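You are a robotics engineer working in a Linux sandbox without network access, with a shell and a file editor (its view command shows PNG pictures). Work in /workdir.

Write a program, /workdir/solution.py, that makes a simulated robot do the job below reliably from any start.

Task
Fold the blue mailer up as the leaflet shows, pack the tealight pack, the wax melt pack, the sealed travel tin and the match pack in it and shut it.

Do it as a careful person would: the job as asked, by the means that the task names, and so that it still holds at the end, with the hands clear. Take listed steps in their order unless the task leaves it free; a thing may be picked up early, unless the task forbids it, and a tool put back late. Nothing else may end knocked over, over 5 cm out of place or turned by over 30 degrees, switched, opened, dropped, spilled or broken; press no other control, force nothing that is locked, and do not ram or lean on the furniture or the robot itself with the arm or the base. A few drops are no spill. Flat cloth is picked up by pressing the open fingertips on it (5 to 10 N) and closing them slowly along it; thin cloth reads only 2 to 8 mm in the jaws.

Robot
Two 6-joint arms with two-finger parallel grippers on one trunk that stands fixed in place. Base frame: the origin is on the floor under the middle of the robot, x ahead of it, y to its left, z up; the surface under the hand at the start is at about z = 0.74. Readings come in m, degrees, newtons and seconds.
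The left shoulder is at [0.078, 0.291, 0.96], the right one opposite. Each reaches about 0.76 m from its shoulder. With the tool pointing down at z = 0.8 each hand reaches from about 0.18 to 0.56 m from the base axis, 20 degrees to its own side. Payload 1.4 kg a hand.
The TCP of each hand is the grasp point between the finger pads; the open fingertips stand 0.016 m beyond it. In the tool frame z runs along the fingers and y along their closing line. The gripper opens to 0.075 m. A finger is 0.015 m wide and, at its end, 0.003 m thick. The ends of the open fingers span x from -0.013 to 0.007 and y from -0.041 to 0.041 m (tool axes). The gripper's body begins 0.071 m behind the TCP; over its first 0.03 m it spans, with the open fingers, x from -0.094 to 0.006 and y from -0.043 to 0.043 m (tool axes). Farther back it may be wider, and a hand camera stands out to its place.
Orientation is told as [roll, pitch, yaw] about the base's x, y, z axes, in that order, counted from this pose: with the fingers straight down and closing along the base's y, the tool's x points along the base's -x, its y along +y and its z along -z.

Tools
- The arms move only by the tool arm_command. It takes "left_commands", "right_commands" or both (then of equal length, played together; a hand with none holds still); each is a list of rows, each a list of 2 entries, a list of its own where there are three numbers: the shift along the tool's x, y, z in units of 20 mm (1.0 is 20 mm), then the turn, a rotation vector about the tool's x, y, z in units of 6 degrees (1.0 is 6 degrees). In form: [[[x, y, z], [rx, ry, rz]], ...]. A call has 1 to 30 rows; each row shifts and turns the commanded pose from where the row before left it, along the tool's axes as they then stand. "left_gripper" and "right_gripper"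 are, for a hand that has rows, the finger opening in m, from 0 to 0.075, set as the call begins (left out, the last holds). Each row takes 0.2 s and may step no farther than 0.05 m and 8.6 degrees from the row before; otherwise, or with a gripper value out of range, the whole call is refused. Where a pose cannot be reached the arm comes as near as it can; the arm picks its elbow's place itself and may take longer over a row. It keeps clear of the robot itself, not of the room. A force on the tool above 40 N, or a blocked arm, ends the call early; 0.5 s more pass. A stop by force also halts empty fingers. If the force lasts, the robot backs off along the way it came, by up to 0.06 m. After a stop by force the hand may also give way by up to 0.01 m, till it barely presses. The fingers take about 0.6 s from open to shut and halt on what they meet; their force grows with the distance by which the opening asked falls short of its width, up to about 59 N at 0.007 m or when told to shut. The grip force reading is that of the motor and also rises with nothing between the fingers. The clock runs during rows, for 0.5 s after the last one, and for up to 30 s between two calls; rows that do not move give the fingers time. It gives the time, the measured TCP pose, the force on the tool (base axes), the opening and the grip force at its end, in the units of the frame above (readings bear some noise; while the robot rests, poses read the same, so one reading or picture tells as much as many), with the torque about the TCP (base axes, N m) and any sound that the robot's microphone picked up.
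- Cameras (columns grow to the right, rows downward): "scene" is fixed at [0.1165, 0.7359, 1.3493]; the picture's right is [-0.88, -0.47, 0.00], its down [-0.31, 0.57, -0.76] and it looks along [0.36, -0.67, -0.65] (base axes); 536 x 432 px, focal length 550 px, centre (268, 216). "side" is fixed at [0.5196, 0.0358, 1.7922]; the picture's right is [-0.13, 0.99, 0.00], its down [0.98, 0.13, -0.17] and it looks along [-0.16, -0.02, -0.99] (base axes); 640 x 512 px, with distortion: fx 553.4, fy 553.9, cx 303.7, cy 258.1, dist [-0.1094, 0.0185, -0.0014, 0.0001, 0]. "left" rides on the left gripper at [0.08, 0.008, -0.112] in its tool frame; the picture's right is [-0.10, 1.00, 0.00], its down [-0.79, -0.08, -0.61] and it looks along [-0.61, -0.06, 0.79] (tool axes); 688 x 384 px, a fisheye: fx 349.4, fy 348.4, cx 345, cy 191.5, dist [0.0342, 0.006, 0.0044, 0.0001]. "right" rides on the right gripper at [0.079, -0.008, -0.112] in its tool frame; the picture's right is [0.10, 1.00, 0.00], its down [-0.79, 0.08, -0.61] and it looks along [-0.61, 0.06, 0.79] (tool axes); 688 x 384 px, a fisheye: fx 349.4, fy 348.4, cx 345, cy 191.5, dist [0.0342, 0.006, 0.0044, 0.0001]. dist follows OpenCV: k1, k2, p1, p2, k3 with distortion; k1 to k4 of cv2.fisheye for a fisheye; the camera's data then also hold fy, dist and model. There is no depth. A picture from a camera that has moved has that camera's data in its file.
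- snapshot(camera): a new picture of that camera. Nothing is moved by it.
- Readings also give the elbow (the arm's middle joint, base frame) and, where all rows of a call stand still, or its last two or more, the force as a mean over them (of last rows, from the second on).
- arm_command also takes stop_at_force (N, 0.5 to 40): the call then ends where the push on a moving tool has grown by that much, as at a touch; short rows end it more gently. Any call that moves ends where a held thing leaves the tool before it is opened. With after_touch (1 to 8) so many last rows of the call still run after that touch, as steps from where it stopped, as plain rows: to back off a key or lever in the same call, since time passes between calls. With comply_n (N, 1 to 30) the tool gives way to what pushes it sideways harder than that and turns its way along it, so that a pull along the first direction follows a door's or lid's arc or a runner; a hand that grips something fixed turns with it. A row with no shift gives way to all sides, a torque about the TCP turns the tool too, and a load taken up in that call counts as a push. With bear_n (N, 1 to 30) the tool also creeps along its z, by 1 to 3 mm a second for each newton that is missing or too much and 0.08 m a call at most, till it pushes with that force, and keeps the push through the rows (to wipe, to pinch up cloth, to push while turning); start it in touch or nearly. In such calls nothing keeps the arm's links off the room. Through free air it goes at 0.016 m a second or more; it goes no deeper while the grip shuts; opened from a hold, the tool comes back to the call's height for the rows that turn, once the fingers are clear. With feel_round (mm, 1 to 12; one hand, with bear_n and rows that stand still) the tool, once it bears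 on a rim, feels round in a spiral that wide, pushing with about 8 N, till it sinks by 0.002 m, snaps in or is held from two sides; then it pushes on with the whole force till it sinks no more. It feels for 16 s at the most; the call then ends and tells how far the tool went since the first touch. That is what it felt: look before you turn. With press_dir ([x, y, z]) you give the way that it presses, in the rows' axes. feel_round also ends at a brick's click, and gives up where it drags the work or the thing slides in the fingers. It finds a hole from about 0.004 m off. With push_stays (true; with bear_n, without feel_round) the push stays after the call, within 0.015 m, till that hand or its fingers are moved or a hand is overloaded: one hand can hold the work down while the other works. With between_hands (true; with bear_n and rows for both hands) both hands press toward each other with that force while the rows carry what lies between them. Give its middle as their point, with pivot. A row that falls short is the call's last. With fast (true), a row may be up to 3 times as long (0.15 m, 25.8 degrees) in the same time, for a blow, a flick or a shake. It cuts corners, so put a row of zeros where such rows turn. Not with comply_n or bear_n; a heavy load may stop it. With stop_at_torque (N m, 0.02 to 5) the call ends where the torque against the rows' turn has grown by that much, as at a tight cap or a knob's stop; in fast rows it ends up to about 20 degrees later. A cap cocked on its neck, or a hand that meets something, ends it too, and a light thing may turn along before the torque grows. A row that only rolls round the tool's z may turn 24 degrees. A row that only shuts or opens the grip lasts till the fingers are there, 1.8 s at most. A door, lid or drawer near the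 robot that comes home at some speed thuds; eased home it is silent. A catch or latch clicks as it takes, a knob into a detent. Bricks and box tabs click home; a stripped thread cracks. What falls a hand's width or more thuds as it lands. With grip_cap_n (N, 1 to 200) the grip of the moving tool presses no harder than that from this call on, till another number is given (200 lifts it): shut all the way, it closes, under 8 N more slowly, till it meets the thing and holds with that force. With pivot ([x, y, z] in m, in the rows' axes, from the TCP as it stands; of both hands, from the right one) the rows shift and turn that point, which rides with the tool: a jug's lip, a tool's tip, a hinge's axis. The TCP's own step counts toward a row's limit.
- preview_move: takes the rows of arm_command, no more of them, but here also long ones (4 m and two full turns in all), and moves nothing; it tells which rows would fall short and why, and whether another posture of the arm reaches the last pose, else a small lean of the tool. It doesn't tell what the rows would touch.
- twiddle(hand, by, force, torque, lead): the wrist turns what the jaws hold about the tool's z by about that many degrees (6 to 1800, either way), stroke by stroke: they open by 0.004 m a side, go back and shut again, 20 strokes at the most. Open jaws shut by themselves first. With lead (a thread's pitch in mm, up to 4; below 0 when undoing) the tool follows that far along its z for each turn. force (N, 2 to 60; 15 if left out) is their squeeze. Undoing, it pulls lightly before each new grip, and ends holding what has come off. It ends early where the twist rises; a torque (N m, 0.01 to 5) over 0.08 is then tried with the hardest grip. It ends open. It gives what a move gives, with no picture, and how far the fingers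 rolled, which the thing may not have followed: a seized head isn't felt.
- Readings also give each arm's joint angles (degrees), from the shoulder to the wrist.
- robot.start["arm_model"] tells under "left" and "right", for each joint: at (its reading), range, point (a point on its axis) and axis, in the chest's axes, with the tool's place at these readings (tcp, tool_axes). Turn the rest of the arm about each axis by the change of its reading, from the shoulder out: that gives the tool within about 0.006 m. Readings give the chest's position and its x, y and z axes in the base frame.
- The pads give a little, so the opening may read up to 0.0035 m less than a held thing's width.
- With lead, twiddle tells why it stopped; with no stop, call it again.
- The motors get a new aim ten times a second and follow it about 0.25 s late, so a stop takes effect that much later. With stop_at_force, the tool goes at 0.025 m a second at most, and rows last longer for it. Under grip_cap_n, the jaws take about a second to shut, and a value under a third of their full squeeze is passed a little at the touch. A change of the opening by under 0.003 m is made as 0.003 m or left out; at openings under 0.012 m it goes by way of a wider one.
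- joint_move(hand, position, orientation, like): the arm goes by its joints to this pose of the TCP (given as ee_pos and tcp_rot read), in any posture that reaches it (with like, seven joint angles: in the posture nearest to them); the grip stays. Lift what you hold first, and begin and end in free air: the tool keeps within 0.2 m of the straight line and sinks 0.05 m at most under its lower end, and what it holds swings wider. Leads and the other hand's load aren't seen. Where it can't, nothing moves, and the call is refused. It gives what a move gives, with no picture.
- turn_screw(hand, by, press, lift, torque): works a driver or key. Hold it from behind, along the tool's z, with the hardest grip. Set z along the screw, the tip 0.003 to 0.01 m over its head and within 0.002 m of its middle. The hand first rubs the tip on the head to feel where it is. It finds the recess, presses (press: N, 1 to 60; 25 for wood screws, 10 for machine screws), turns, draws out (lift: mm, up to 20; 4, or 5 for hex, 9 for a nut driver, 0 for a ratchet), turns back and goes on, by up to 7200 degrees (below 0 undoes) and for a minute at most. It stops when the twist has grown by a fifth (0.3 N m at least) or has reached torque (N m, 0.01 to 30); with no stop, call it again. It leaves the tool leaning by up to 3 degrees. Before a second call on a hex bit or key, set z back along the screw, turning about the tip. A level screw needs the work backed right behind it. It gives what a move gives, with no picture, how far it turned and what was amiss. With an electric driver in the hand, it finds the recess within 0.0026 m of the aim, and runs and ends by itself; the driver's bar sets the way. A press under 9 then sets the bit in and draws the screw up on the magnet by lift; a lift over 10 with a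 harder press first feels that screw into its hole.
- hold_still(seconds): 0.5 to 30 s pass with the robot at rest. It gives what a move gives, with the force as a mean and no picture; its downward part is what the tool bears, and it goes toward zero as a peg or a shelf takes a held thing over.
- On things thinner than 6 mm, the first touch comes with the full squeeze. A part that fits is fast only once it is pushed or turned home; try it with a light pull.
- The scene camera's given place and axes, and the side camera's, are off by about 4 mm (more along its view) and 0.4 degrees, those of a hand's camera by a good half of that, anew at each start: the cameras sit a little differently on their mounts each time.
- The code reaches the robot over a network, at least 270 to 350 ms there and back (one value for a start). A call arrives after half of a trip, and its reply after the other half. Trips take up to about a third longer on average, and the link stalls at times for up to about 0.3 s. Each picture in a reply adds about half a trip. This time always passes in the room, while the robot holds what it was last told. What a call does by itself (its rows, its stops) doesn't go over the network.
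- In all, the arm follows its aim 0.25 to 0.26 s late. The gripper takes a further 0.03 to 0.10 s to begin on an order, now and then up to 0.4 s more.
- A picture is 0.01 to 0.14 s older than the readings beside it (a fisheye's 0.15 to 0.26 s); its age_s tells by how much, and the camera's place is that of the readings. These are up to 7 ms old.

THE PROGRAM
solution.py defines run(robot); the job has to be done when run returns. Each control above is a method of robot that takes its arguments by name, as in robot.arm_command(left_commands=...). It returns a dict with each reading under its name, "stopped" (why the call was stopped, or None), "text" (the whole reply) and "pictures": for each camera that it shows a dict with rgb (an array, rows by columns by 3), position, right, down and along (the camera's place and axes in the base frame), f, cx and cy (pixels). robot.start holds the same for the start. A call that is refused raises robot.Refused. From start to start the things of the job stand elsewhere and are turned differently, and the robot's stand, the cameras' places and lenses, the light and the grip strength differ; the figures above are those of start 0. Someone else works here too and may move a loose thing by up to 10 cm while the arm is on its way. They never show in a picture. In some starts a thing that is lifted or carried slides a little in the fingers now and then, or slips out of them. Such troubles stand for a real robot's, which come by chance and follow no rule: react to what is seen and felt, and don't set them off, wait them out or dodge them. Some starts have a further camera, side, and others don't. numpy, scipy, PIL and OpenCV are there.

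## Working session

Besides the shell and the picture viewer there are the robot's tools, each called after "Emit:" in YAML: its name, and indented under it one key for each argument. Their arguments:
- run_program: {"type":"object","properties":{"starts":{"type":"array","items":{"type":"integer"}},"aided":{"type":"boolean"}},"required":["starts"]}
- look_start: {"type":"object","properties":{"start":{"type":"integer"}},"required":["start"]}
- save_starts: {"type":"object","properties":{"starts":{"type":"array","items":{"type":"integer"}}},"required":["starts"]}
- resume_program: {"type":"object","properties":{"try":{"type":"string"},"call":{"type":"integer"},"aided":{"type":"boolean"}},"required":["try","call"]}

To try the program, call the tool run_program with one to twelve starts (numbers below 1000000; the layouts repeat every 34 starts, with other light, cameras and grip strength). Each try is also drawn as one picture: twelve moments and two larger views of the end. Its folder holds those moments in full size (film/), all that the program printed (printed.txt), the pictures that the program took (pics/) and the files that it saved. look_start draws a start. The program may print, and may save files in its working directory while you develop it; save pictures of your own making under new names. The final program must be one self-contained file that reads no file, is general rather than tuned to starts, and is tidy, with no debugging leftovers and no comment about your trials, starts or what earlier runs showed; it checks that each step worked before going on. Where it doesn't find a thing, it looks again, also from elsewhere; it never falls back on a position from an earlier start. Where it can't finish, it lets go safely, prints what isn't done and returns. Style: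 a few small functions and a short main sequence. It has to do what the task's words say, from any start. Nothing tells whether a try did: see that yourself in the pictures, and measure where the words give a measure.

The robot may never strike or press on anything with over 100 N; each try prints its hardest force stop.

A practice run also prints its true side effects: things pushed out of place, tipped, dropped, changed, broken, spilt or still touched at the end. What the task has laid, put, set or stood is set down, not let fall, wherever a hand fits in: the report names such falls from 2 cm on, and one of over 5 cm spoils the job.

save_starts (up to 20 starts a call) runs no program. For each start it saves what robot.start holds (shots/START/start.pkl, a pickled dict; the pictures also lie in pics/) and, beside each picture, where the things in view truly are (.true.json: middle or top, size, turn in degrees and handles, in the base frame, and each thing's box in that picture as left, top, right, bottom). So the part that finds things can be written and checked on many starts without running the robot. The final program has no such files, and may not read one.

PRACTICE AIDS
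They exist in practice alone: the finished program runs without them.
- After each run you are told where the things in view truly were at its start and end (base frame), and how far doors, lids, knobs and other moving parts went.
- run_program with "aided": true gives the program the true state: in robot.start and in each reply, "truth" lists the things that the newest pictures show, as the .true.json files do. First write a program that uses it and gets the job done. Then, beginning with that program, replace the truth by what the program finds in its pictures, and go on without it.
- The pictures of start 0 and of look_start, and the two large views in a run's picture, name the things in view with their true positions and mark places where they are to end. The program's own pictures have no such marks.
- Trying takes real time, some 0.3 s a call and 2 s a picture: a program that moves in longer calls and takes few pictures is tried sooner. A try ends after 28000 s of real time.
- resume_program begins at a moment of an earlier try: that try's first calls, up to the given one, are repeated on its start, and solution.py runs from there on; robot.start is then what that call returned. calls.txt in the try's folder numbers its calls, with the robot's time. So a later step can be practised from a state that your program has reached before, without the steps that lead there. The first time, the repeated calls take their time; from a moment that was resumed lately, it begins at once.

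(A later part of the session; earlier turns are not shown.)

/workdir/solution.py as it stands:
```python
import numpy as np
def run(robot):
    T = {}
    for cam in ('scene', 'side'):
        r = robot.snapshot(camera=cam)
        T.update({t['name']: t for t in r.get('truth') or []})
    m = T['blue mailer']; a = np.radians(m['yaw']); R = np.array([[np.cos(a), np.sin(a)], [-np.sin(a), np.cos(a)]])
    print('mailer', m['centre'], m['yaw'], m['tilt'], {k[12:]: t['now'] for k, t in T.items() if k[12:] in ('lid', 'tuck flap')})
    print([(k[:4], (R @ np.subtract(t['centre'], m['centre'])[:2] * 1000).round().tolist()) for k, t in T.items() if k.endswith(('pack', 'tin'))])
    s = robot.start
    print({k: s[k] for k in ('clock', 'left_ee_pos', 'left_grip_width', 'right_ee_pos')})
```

```bash
cd /workdir && wc -l src/*.py && cat tools/mk.sh
```

```text
  100 src/base.py
   56 src/blank.py
  133 src/dev.py
  254 src/fold.py
  209 src/items.py
  201 src/lid.py
   39 src/main.py
   78 src/pack.py
  251 src/rig.py
  281 src/see.py
  176 src/sides.py
  156 src/turn.py
  160 src/walls.py
 2094 total
#!/bin/bash
# usage: mk.sh [dev ['python lines']]  -> concatenates the sources into solution.py
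cd /workdir; : > solution.py
for f in base blank see rig fold items turn walls sides pack lid main $1; do [ -f src/$f.py ] && { grep -v '^from [a-z0-9_]* import \*' src/$f.py >> solution.py; echo >> solution.py; }; done
[ -n "$2" ] && echo "$2" >> solution.py
python3 - <<'P'
import re
s=re.sub(r'\n{4,}','\n\n\n',open('solution.py').read()).rstrip()+'\n'
open('solution.py','w').write(s); compile(s,'solution.py','exec')
P
```

```bash
cd /workdir && cat src/items.py
```

```text
from fold import *

SIDE = {'tealight pack': 'L', 'wax melt pack': 'L', TIN: 'R', 'match pack': 'R'}
LOOKOUTS = (0.29, 0.28, 2), (0.45, 0.27, -5), (0.33, 0.42, 4), (0.26, 0.16, 14), (0.5, 0.4, -14), (0.42, 0.1, -10)
SOFT_GRIP = 12


def note_items(job, views, names, limit=0.04):
    """Notes where those of the items lie that show clearly. Gives their names."""
    pics, seen = [view(job.belief.x) for _, view in views], []
    for name in names:
        known = job.items.get(name)
        fits = [fit for pic in pics for fit in find_item(pic, name, known) if fit[0] < limit]
        if fits:
            job.items[name] = min(fits, key=lambda fit: fit[0] + (0 if known is None else 0.3 * np.linalg.norm(fit[1][:2] - known[:2])))[1]
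            seen.append(name)
    return seen


def glance(job, side):
    """Notes the loose items under a hand. Gives their names."""
    return note_items(job, [job.rig.view(NAME[side])], [name for name in ITEMS if SIDE[name] == side and name not in job.packed])


def seek_items(job, names):
    """Looks for the items from one lookout after another."""
    missing = list(names)
    for x, y, pitch in LOOKOUTS:
        if not missing:
            return
        sides = sorted({SIDE[name] for name in missing})
        goals = {s: pose([x, -SIGN[s] * y, 0.93], turn(Y, pitch) @ DOWN) for s in sides}
        if job.clearances(goals.values()).min() < 0.025:
            continue
        job.fly(goals, 75)
        for side in sides:
            seen = note_items(job, [job.rig.view(NAME[side])], [name for name in missing if SIDE[name] == side])
            missing = [name for name in missing if name not in seen]
    seen = missing and note_items(job, [job.rig.view(camera) for camera in (*job.rig.fixed, 'left', 'right')], missing, 0.07)
    if len(seen) < len(missing):
        raise Failed('the %s is nowhere to be seen' % next(name for name in missing if name not in seen))


def footprint(name, place):
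    return apply(lying(place), item_points(name))[::2, :2]


def neighbours(job, name):
    return np.vstack([footprint(other, place) for other, place in job.items.items() if other != name])


def gap(points, others):
    return np.linalg.norm(points[:, None] - others[None], axis=2).min()


def grasp_of(job, name, place, upright=False, margin=0.005):
    """The plainest pose, with the width between the jaws, in which a hand can close round an item; or None."""
    side, (length, width, _) = SIDE[name], ITEMS[name]
    skews = (0, 30, -30, 60, -60, 90) if name == TIN else (0,) if upright else (0, 15, -15, 28, -28) + (90, 75, 105) * (length < 60)
    leans = [(0, 0)] if upright else [(a, b) for a in (0, -12, 12, -24, 24, -36, -45) for b in (0, -9, 9)]
    others, options = neighbours(job, name), []
    for skew, (lean, tilt) in product(skews, leans):
        askew = skew * (name != TIN)
        spin = ((30 if name == TIN else SIGN[side] * np.degrees(place[2])) + skew + 60) % 180 - 60
        R = turn(Z, SIGN[side] * spin) @ turn(Y, lean) @ turn(X, tilt) @ DOWN
        T = pose(np.array([*place[:2], TABLE + 0.011 + 0.0004 * abs(tilt)]) - 0.008 * R[:, 2], R)
        span = length if askew > 60 else width / np.cos(np.radians(askew))
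        crowded = gap(apply(T, np.outer((-1, 1), (span / 2000 + 0.018) * Y))[:, :2], others) < 0.02
        options.append((abs(lean) + 3 * abs(tilt) + 1.5 * min(abs(askew), 10 + abs(askew - 90)) + 30 * crowded, T, span))
    for _, T, span in sorted(options, key=lambda option: option[0]):
        way = T, T @ pose(-0.07 * Z)
        if job.room.admits(T) and all(map(job.rig.hands[side].reaches, way)) and job.clearances(way).min() > margin:
            return T, span


def come_over(job, name, upright):
    """Brings a hand over an item till its camera shows it lying under the jaws. Gives the grasp."""
    side = SIDE[name]
    for limit in (0.05, 0.05, 0.06, 0.08, 0.1, 0.12):
        before = job.items[name]
        grasp = grasp_of(job, name, before, upright)
        if grasp is None:
            return None
        job.fly({side: grasp[0] @ pose(-0.07 * Z)}, 75)
        if not note_items(job, [job.rig.view(NAME[side])], [name], limit):
            seek_items(job, [name])
            continue
        change = job.items[name] - before
        change[2] = 0 if name == TIN else (change[2] + np.pi / 2) % np.pi - np.pi / 2
        T = lying(before + change) @ np.linalg.inv(lying(before)) @ grasp[0]
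        if np.linalg.norm(change[:2]) < 0.012 and abs(change[2]) < 0.15 and job.rig.hands[side].reaches(T, spare=-0.007):
            return T, grasp[1]
    raise Failed('the %s does not come into view under the hand' % name)


def pick(job, name, upright=False):
    """Takes an item with a light grip. Gives its pose in the hand, or None if there is no way to grasp it."""
    side = SIDE[name]
    for play in (26, 16, 26, 12):
        grasp = come_over(job, name, upright)
        if grasp is None:
            return None
        T, width = grasp
        job.rig.move(**{side: [T @ pose(-0.03 * Z), T]}, grip={side: min(75, width + play)}, step=0.015, wait=1)
        if apart(job.rig.hands[side].true(), T)[0] < 0.012:
            job.rig.move(**{side: T}, grip={side: 0}, grip_cap_n=SOFT_GRIP, wait=7)
            held = np.linalg.inv(job.rig.hands[side].true()) @ lying(job.items[name])
            held[1, 3] = -0.0105 * held[1, 2]
            if holds(job, name):
                job.carried = name, T
                return held
            job.rig.move(**{side: T}, grip={side: 75}, grip_cap_n=200, wait=2)
        job.rig.move(**{side: T @ pose(-0.07 * Z)})
        glance(job, side)
    raise Failed('the %s does not come into the jaws' % name)


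def holds(job, name):
    return ITEMS[name][1] - 6 < job.rig.hands[SIDE[name]].opening() < 62


def lifted(T):
    """Above T and drawn back along the fingers, which eases an outstretched arm."""
    return raised(T @ pose(-0.03 * Z), 18)


def set_down(job, name, T):
    """Lowers the held item till it stands. Tells whether it has got down as far as T."""
    job.rig.move(**{SIDE[name]: [raised(T, 8), (T, -2.5 * Z, T[:3, 3])]}, step=0.008, wait=1)
    return job.rig.hands[SIDE[name]].true()[2, 3] - T[2, 3] < 0.01


def ease_grip(job, name, T):
    side, job.carried = SIDE[name], None
    job.rig.move(**{side: T}, grip={side: min(75, max(job.rig.hands[side].opening(), ITEMS[name][1] - 2) + 9)}, grip_cap_n=200, wait=3)


def put_back(job):
    """After a mishap: sets an item that is still in the jaws down where it was taken from."""
    if job.carried and holds(job, job.carried[0]):
        name, T = job.carried
        side, now = SIDE[name], job.rig.hands[SIDE[name]].true()
        with suppress(Failed):
            job.rig.move(**{side: raised(now, max(0, 1000 * (TABLE + 0.1 - now[2, 3])))}, step=0.012)
        for _ in range(2):
            with suppress(Failed):
                job.fly({side: lifted(T)})
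                break
        set_down(job, name, T)
        ease_grip(job, name, T)


def free_spots(job, name, busy):
    """Places for an item, clear of the busy points and of the other items, the handiest first."""
    room, side = job.room, -SIGN[SIDE[name]]
    edge = room.left if side > 0 else room.right
    others = neighbours(job, name)
    spots = [np.array([x, edge - side * inward, yaw]) for x in np.arange(max(0.27, room.near + 0.045), 0.6, 0.02)
             for inward in np.arange(0, 0.16, 0.02) for yaw in (0, 0.5, -0.5, 1.0, -1.0, 1.57)]
    for spot in sorted(spots, key=lambda p: np.hypot(p[0] - 0.43, p[1] - side * 0.33) + 0.02 * abs(p[2])):
        outline = footprint(name, spot)
        if gap(outline, others) > 0.035 and not in_the_way(outline, busy) and grasp_of(job, name, spot, True, 0.03):
            yield spot


def in_the_way(outline, busy):
    return (np.linalg.norm(outline[:, None] - busy[None, :, :2], axis=2) < busy[:, 2]).any()


def put_aside(job, name, busy):
    """Moves an item to a free spot on its side of the table."""
    side, hand = SIDE[name], job.rig.hands[SIDE[name]]
    held = None if next(free_spots(job, name, busy), None) is None else pick(job, name)
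    if held is None:
        return
    start = goal = hand.true()
    for _ in range(3):
        job.rig.move(**{side: lifted(goal)})
        goals = (lying(spot + [0, 0, half]) @ np.linalg.inv(held) for spot in free_spots(job, name, busy) for half in (0, np.pi))
        goal = next((T for T in goals if -60 < spin_of(side, T) < 120 and all(map(hand.reaches, (T, lifted(T), T @ pose(-0.07 * Z))))), start)
        job.fly({side: lifted(goal)})
        if not holds(job, name) or set_down(job, name, goal):
            break
        busy = np.vstack([busy, (*goal[:2, 3], 0.05)])
    if holds(job, name):
        job.items[name] = place_of(goal @ held)
        ease_grip(job, name, goal)
    job.rig.move(**{side: goal @ pose(-0.07 * Z)}, grip_cap_n=200)
    job.rig.send({}, grip={side: 75}, wait=2)
    if name not in glance(job, side):
        seek_items(job, [name])


def spin_of(side, T):
    """How far a hand's camera is turned from the robot toward that hand's own side."""
    return SIGN[side] * np.degrees(np.arctan2(-T[0, 1], T[1, 1]))


def place_of(T):
    return np.array([T[0, 3], T[1, 3], np.arctan2(T[1, 0], T[0, 0])])


def clear_table(job, busy):
    """Puts aside the items that lie in the way; busy holds discs (x, y, radius)."""
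    for _ in range(3):
        for name in sorted(ITEMS, key=lambda name: -abs(job.items[name][1])):
            if in_the_way(footprint(name, job.items[name]), busy):
                put_aside(job, name, busy)
                job.park(SIDE[name])
```

```bash
cd /workdir && cat src/lid.py src/pack.py src/main.py
```

```text
from pack import *

SIDE_ON = 70


def at_lid(job, lid=0, back=0, press=0):
    """A hand that takes the lid and its flat wing from the side."""
    tilt = turn(X, lid)
    axes = tilt @ aim(-90, -SIDE_ON, 0)
    return job.spot(job.on_panel('lid', (-67, 150, 1), lid=lid) - back * axes[:, 2], axes, force=-press * tilt @ Z)


def at_tuck(job, lid, tuck, aside=0):
    """A hand that takes the tuck flap by its edge."""
    return job.spot(job.on_panel('tuck', (20 + aside, 255 + aside / 6, 1), lid=lid, tuck=tuck), turn(X, lid + tuck) @ aim(90, 30, 0))


def clamp_lid(job):
    job.help([at_lid(job, job.angle('lid'), 85)], grip=50, **TRAVEL)
    job.look(0.008)
    job.help([at_lid(job, job.angle('lid'))])
    job.expect(lid=0)
    job.holding, job.braced = at_lid(job), True
    job.help([job.holding], grip=0, wait=3)
    job.check_pinch(job.helper, 'lid')
    job.bear(7)


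def fold_wing(job):
    """Sweeps a wing round and squeezes it onto the lid, till it stays folded."""
    arc = Arc(job, 'wing', (118, 164, -2), aim(90, SIDE_ON, 0), pad=31)
    for _ in range(3):
        if job.worker in job.folded:
            return
        start = np.clip(job.angle('wing'), 0, 90) - 38
        job.work([arc.spot(start, shift=(60, -10, 5))], grip=62, **TRAVEL)
        job.look()
        job.work([arc.spot(start), arc.spot(start + 18)])
        job.sweep(arc, start + 23, 130, 3.5)
        job.work([job.spot(arc.at(132) * (1, 0, 1) + (0, 57, 0), arc.axes)], grip=0, wait=3)
        squeezed = 3.7 < job.rig.hands[job.worker].opening() < 12
        job.work([arc.spot(135)], grip=62, wait=1)
        job.work([arc.spot(a) for a in (116, 97, 78)] + [arc.spot(78, shift=-70 * arc.axes[:, 2])], step=0.015)
        job.expect(8, wing=90) if squeezed else job.expect(30, wing=10)
        job.look()
        if squeezed and job.angle('wing') > 75:
            job.folded.add(job.worker)
    if job.worker not in job.folded:
        raise Failed('a wing of the lid does not stay folded')


def take_tuck(job):
    job.doubt(15, 'tuck')
    job.work([job.spot((200, 20, 190), aim(90, 50, 0)), at_tuck(job, job.angle('lid'), job.angle('tuck'), 90)], grip=56, **TRAVEL)
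    job.look()
    spot = at_tuck(job, job.angle('lid'), job.angle('tuck'))
    job.work([spot], step=0.015)
    job.work([spot], grip=0, wait=3)
    job.check_pinch(job.worker, 'tuck')


def twist_tuck(job):
    """Turns the pinched tuck flap forward, while the clamped lid leans back to spare the wrist."""
    def go(*ends):
        stages = np.linspace(*ends, 6)[1:]
        job.rig.move(**{job.worker: [at_tuck(job, *s) for s in stages], job.helper: [at_lid(job, s[0], press=5) for s in stages]}, step=0.01)
    go((0, job.angle('tuck')), (-26, 104))
    job.rig.pause(5)
    if job.lag(at_tuck(job, -26, 104)) > 20:
        raise Failed('the tuck flap does not fold')
    go((-26, 104), (0, 58))
    job.expect(3, lid=0, tuck=58)
    job.folded.add('tuck')


def change_hands(job):
    """The hand on the tuck flap holds the mailer from now on."""
    clamp, hold = job.holding, at_tuck(job, job.angle('lid'), job.angle('tuck'))
    job.holding = None
    job.sides(job.helper)
    if clamp:
        job.work([clamp[0]], grip=62, wait=2)
        job.work([clamp[0] @ pose(-0.085 * Z)])
    job.holding, job.braced = hold, True
    job.bear(7)


def let_tuck_go(job):
    T, job.holding, job.braced = job.holding[0], None, False
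    job.help([T], step=0.012)
    job.help([T], grip=36, wait=2)
    job.help([T @ pose(-0.07 * Z), job.spot((-200, -40, 170), aim(-60, -30, 0))], deg=8)
    job.doubt(8, 'tuck')


def fold_flaps(job):
    """Folds one wing and the tuck flap while the other, flat wing is held; then that wing, while the tuck flap is held."""
    face_robot(job)
    job.sides('R')
    if 'tuck' not in job.folded:
        clamp_lid(job)
        fold_wing(job)
    take_tuck(job)
    if 'tuck' not in job.folded:
        twist_tuck(job)
    change_hands(job)
    fold_wing(job)
    let_tuck_go(job)


def steady(job):
    """Lays the helping hand's closed fingers across a side wall's ridge, and presses the mailer down by it. Gives their way off."""
    point, axes = np.array([-80, -51, 60.0]), aim(0, -SIDE_ON, 0)
    job.doubt(6, 'lid', 'tuck')
    job.hover(point + (-45, 0, 30), axes, 0)
    job.holding = job.spot(point, axes, force=-7 * Z)
    job.help([job.spot(point + (-8, 0, 10), axes), job.holding], step=0.012)
    job.look(0.002)
    return [job.spot(point + way, axes) for way in ((0, 0, 3), (-25, 0, 8), (-90, 0, 30))]


def open_lid(job):
    """Swings a lid that hangs half shut right back, with the open jaws astride its tuck flap."""
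    lid, aside = job.angle('lid'), (70, -15, 20)
    arc = Arc(job, 'lid', (56, 264, 1), lambda a: turn(Z, -20) @ turn(X, 0.8 * a - 16) @ aim(0, 64, 0), 'tuck')
    job.work([arc.spot(lid, shift=aside)], grip=34, **TRAVEL)
    job.work([arc.spot(a) for a in np.linspace(lid, -35, 7)], step=0.012, wait=8)
    job.work([arc.spot(-15), arc.spot(0), arc.spot(0, shift=aside)])
    job.expect(15, lid=5)
    job.doubt(8, 'tuck')
    job.look(0.002)


def wedge(job, lid, tuck, opening, inward=0.0, closing=0.0, deeper=0.0):
    """Open jaws astride the crease between the lid and its tuck flap, pushing toward the lid's hinge and round it."""
    tilt = turn(X, max(0, lid + tuck / 2 - 90))
    front = job.on_panel('tuck', (0, 268, -1), lid=lid, tuck=tuck) - deeper * tilt @ Z
    return job.spot(front, tilt @ aim(90, 35, 0), (4, opening / 2), turn(X, lid) @ (0, -closing, -inward))


def felt_lid(job):
    """The angles of the lid and its tuck flap, from where the fingertips stand on them."""
    half = job.rig.hands[job.worker].opening() / 2
    lid = Arc(job, 'lid', (0, 195, -1), None, pad=(4, -half)).felt(50)[0]
    return lid, Arc(job, 'tuck', (0, 268, -1), None, pad=(4, half), lid=lid).felt(115)[0]


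def on_lid(job, lid, down=0.0, above=0.0, opening=64, tilt=0):
    """The back finger on the lid's top."""
    return job.spot(job.on_panel('lid', (0, 195, -1), lid=lid) + above * Z, turn(X, tilt) @ aim(90, 35, 0), (4, -opening / 2), -down * Z)


def bring_lid_down(job):
    """Folds the tuck flap under between the open jaws, and leads it in behind the front wall."""
    job.work([job.spot((190, -20, 190), aim(90, 40, 0))], grip=45, **TRAVEL)
    way_off = steady(job)
    if job.angle('lid') > 20:
        open_lid(job)
    lid, tuck = job.angle('lid'), job.angle('tuck')
    job.work([job.spot((150, 30, 235), aim(90, 45, 0)), wedge(job, lid, tuck, 45, deeper=-28)], grip=45, **TRAVEL)
    job.work([wedge(job, lid, tuck, 45, deeper=-10), wedge(job, lid, tuck, 45, 1), wedge(job, max(lid + 5, 3), 85, 45, 4),
              wedge(job, max(lid + 8, 15), 108, 45, 5)], step=0.008)
    closing, deeper = 0.3, 0.0
    for goal in (20, 24, 28, 31, 34, 39, 45, 52, 58, 64, 69, 72):
        if goal > 50 and job.holding:
            job.holding = None
            job.help(way_off, step=0.015)
        opening, fold = (45, 113) if goal < 30 else (40, 120)
        inward = np.interp(goal, (35, 52), (4.5 + 0.3 * deeper, 2 + 0.1 * deeper))
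        job.work([wedge(job, goal, fold, opening, inward, closing, deeper)], grip=opening, step=0.005)
        lid, tuck = felt_lid(job)
        closing = np.clip(closing + 0.09 * (goal - lid), -2, 4)
        deeper = np.clip(deeper + 0.35 * (fold - tuck), -6, 12)
    job.work([on_lid(job, lid, 4, 0, 40, tilt) for lid, tilt in ((73, 36), (76, 18), (78, 0))], step=0.006)


def press_lid(job):
    """Presses the lid home with one finger. Tells whether it went all the way down."""
    job.work([on_lid(job, 78, 4)], grip=64, step=0.008)
    lid = felt_lid(job)[0]
    if lid > 62:
        job.work([on_lid(job, 90, 4), on_lid(job, 90, 12)], step=0.008, wait=10)
        lid = felt_lid(job)[0]
    job.work([on_lid(job, a) for a in np.linspace(lid, min(lid, 60), 3)] + [on_lid(job, min(lid, 60), above=80)], step=0.008)
    return lid > 88.5


def shut_lid(job):
    job.sides('L')
    if job.angle('lid') < 72:
        bring_lid_down(job)
    else:
        job.fly({job.worker: job.spot((0, -45, 150), aim(90, 35, 0))[0]}, 64)
    down = press_lid(job)
    job.expect(6, lid=88) if down else job.expect(25, lid=70)
    job.expect(15, tuck=80, wingL=90, wingR=90)
    job.park()
    views = job.look(0.015, ('left', 'right', *job.rig.fixed))
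    shut = frames_of(job.belief.place(), dict(job.belief.angles(), back=90, lid=90, tuck=90, wingL=90, wingR=90))
    if not down or job.angle('lid') < 84 or sum(overhang(view(job.belief.x), shut) for _, view in views[:2]) > 0.025:
        raise Failed('the lid does not stay shut')
from sides import *

BERTHS = {'tealight pack': (22, 22, 30, -15), 'wax melt pack': (24, 24, -22, 4), TIN: (58, 42, 28, -15), 'match pack': (55, 39, -25, 4)}
ENTRY = aim(90, 0, -20)


def in_mailer(job, name):
    """Whether the hand's camera shows the item's colour on the mailer's floor."""
    pic = job.rig.view(NAME[SIDE[name]])[1](job.belief.x)
    floor = np.array([(x, y, 15) for x in range(-76, 77, 4) for y in range(-52, 57, 4)]) / 1000
    return sample(item_mask(pic['rgb'], name), project(pic, apply(job.belief.place(), floor))[None]).sum() > 20


def gate(job, height):
    return job.spot((175, -35, height), aim(90, 0, -12))


def berth_item(job, name):
    """Brings the held item down, nearer the front if it lands on the item behind it, and slides it
    up to its neighbours: the lid's wings and tuck flap need room along the walls."""
    out, x, y, lean = BERTHS[name]
    floor, axes = 6 + ITEMS[name][1] / 2 * np.sin(np.radians(abs(lean))), aim(90, 0, lean)
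    for forward in (0, 6, 10) if y < 0 else (0,):
        for above in 25, 4:
            job.work([job.spot((out, y - forward, floor + above), aim(90, 0, lean + forward))], step=0.008)
        height = job.feel(job.worker)[0][2]
        if height < floor + 15:
            break
    floor = max(floor, height - 9)
    berth = job.spot((x, y, floor), axes)[0]
    set_down(job, name, berth)
    ease_grip(job, name, berth)
    job.work([job.spot((x, y, floor + 22), axes), job.spot((x, y * 0.4, 45), ENTRY), job.spot((x, y * 0.4, 85), ENTRY)], step=0.012)


def lower_into_mailer(job, name):
    """Lowers the held item near the middle, with the hand leant away from the lid."""
    y = BERTHS[name][2] * 0.4
    for x in 57 - ITEMS[name][0] / 2 - np.array([0, 8, 16]):
        job.work([job.spot((x, y, 85), ENTRY)])
        job.look(0.006, (NAME[job.worker], 'scene'))
        job.work([job.spot((x, y, 36), ENTRY)], step=0.012)
        if job.feel(job.worker)[0][2] < 46:
            return berth_item(job, name)
    raise Failed('the %s catches on a wall' % name)


def pack_item(job, name):
    if pick(job, name, upright=True) is None:
        put_aside(job, name, work_space(job))
        return False
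    job.work([raised(job.rig.hands[job.worker].true(), 40)])
    job.fly({job.worker: gate(job, 45)[0]})
    job.work([gate(job, 85)])
    if holds(job, name):
        lower_into_mailer(job, name)
    job.rig.send({}, grip={job.worker: 75}, wait=2, grip_cap_n=200)
    done = in_mailer(job, name)
    job.work([gate(job, 85)], **TRAVEL)
    if not done:
        seek_items(job, [name])
    return done


def pack_items(job):
    face_robot(job)
    for name in ITEMS:
        job.sides(SIDE[name])
        for _ in range(4):
            if name not in job.packed:
                job.park(job.helper)
                if pack_item(job, name):
                    job.packed.add(name)
                    job.items[name] = job.belief.get('place')
        if name not in job.packed:
            raise Failed('the %s does not get into the mailer' % name)
    job.park()
    job.look(0.008)
from lid import *

STEPS = survey, lay_out, raise_back, raise_front, fold_ears, fold_sides, pack_items, fold_flaps, shut_lid


def regain(job, before):
    """After a mishap: finds the mailer anew, with the folds in doubt that were being worked on."""
    job.expect(0.05, base=0)
    for name, angle in list(job.belief.angles().items())[1:]:
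        job.belief.loosen(name, 25 if abs(angle - before[name]) > 4 and name[-1] not in job.latched else 3)
    job.doubt(0 if job.latched else 6, 'back', 'lid')
    job.look(0.015, ('left', 'right', *job.rig.fixed))


def attempt(job, step, tries=4):
    """Does a step, and begins it anew where it has failed."""
    before = job.belief.angles()
    for k in range(tries):
        job.rig.mishaps = k
        try:
            if k and job.room:
                regain(job, before)
            return step(job)
        except (Failed, job.rig.robot.Refused):
            with suppress(Failed):
                put_back(job)
            job.withdraw()
            if k == tries - 1:
                raise


def run(robot):
    job = Job(Rig(robot))
    for k, step in enumerate(STEPS):
        try:
            attempt(job, step)
        except (Failed, robot.Refused) as why:
            print('Stopped: %s. Not done: %s.' % (why, ', '.join(s.__name__.replace('_', ' ') for s in STEPS[k:])))
            return
```

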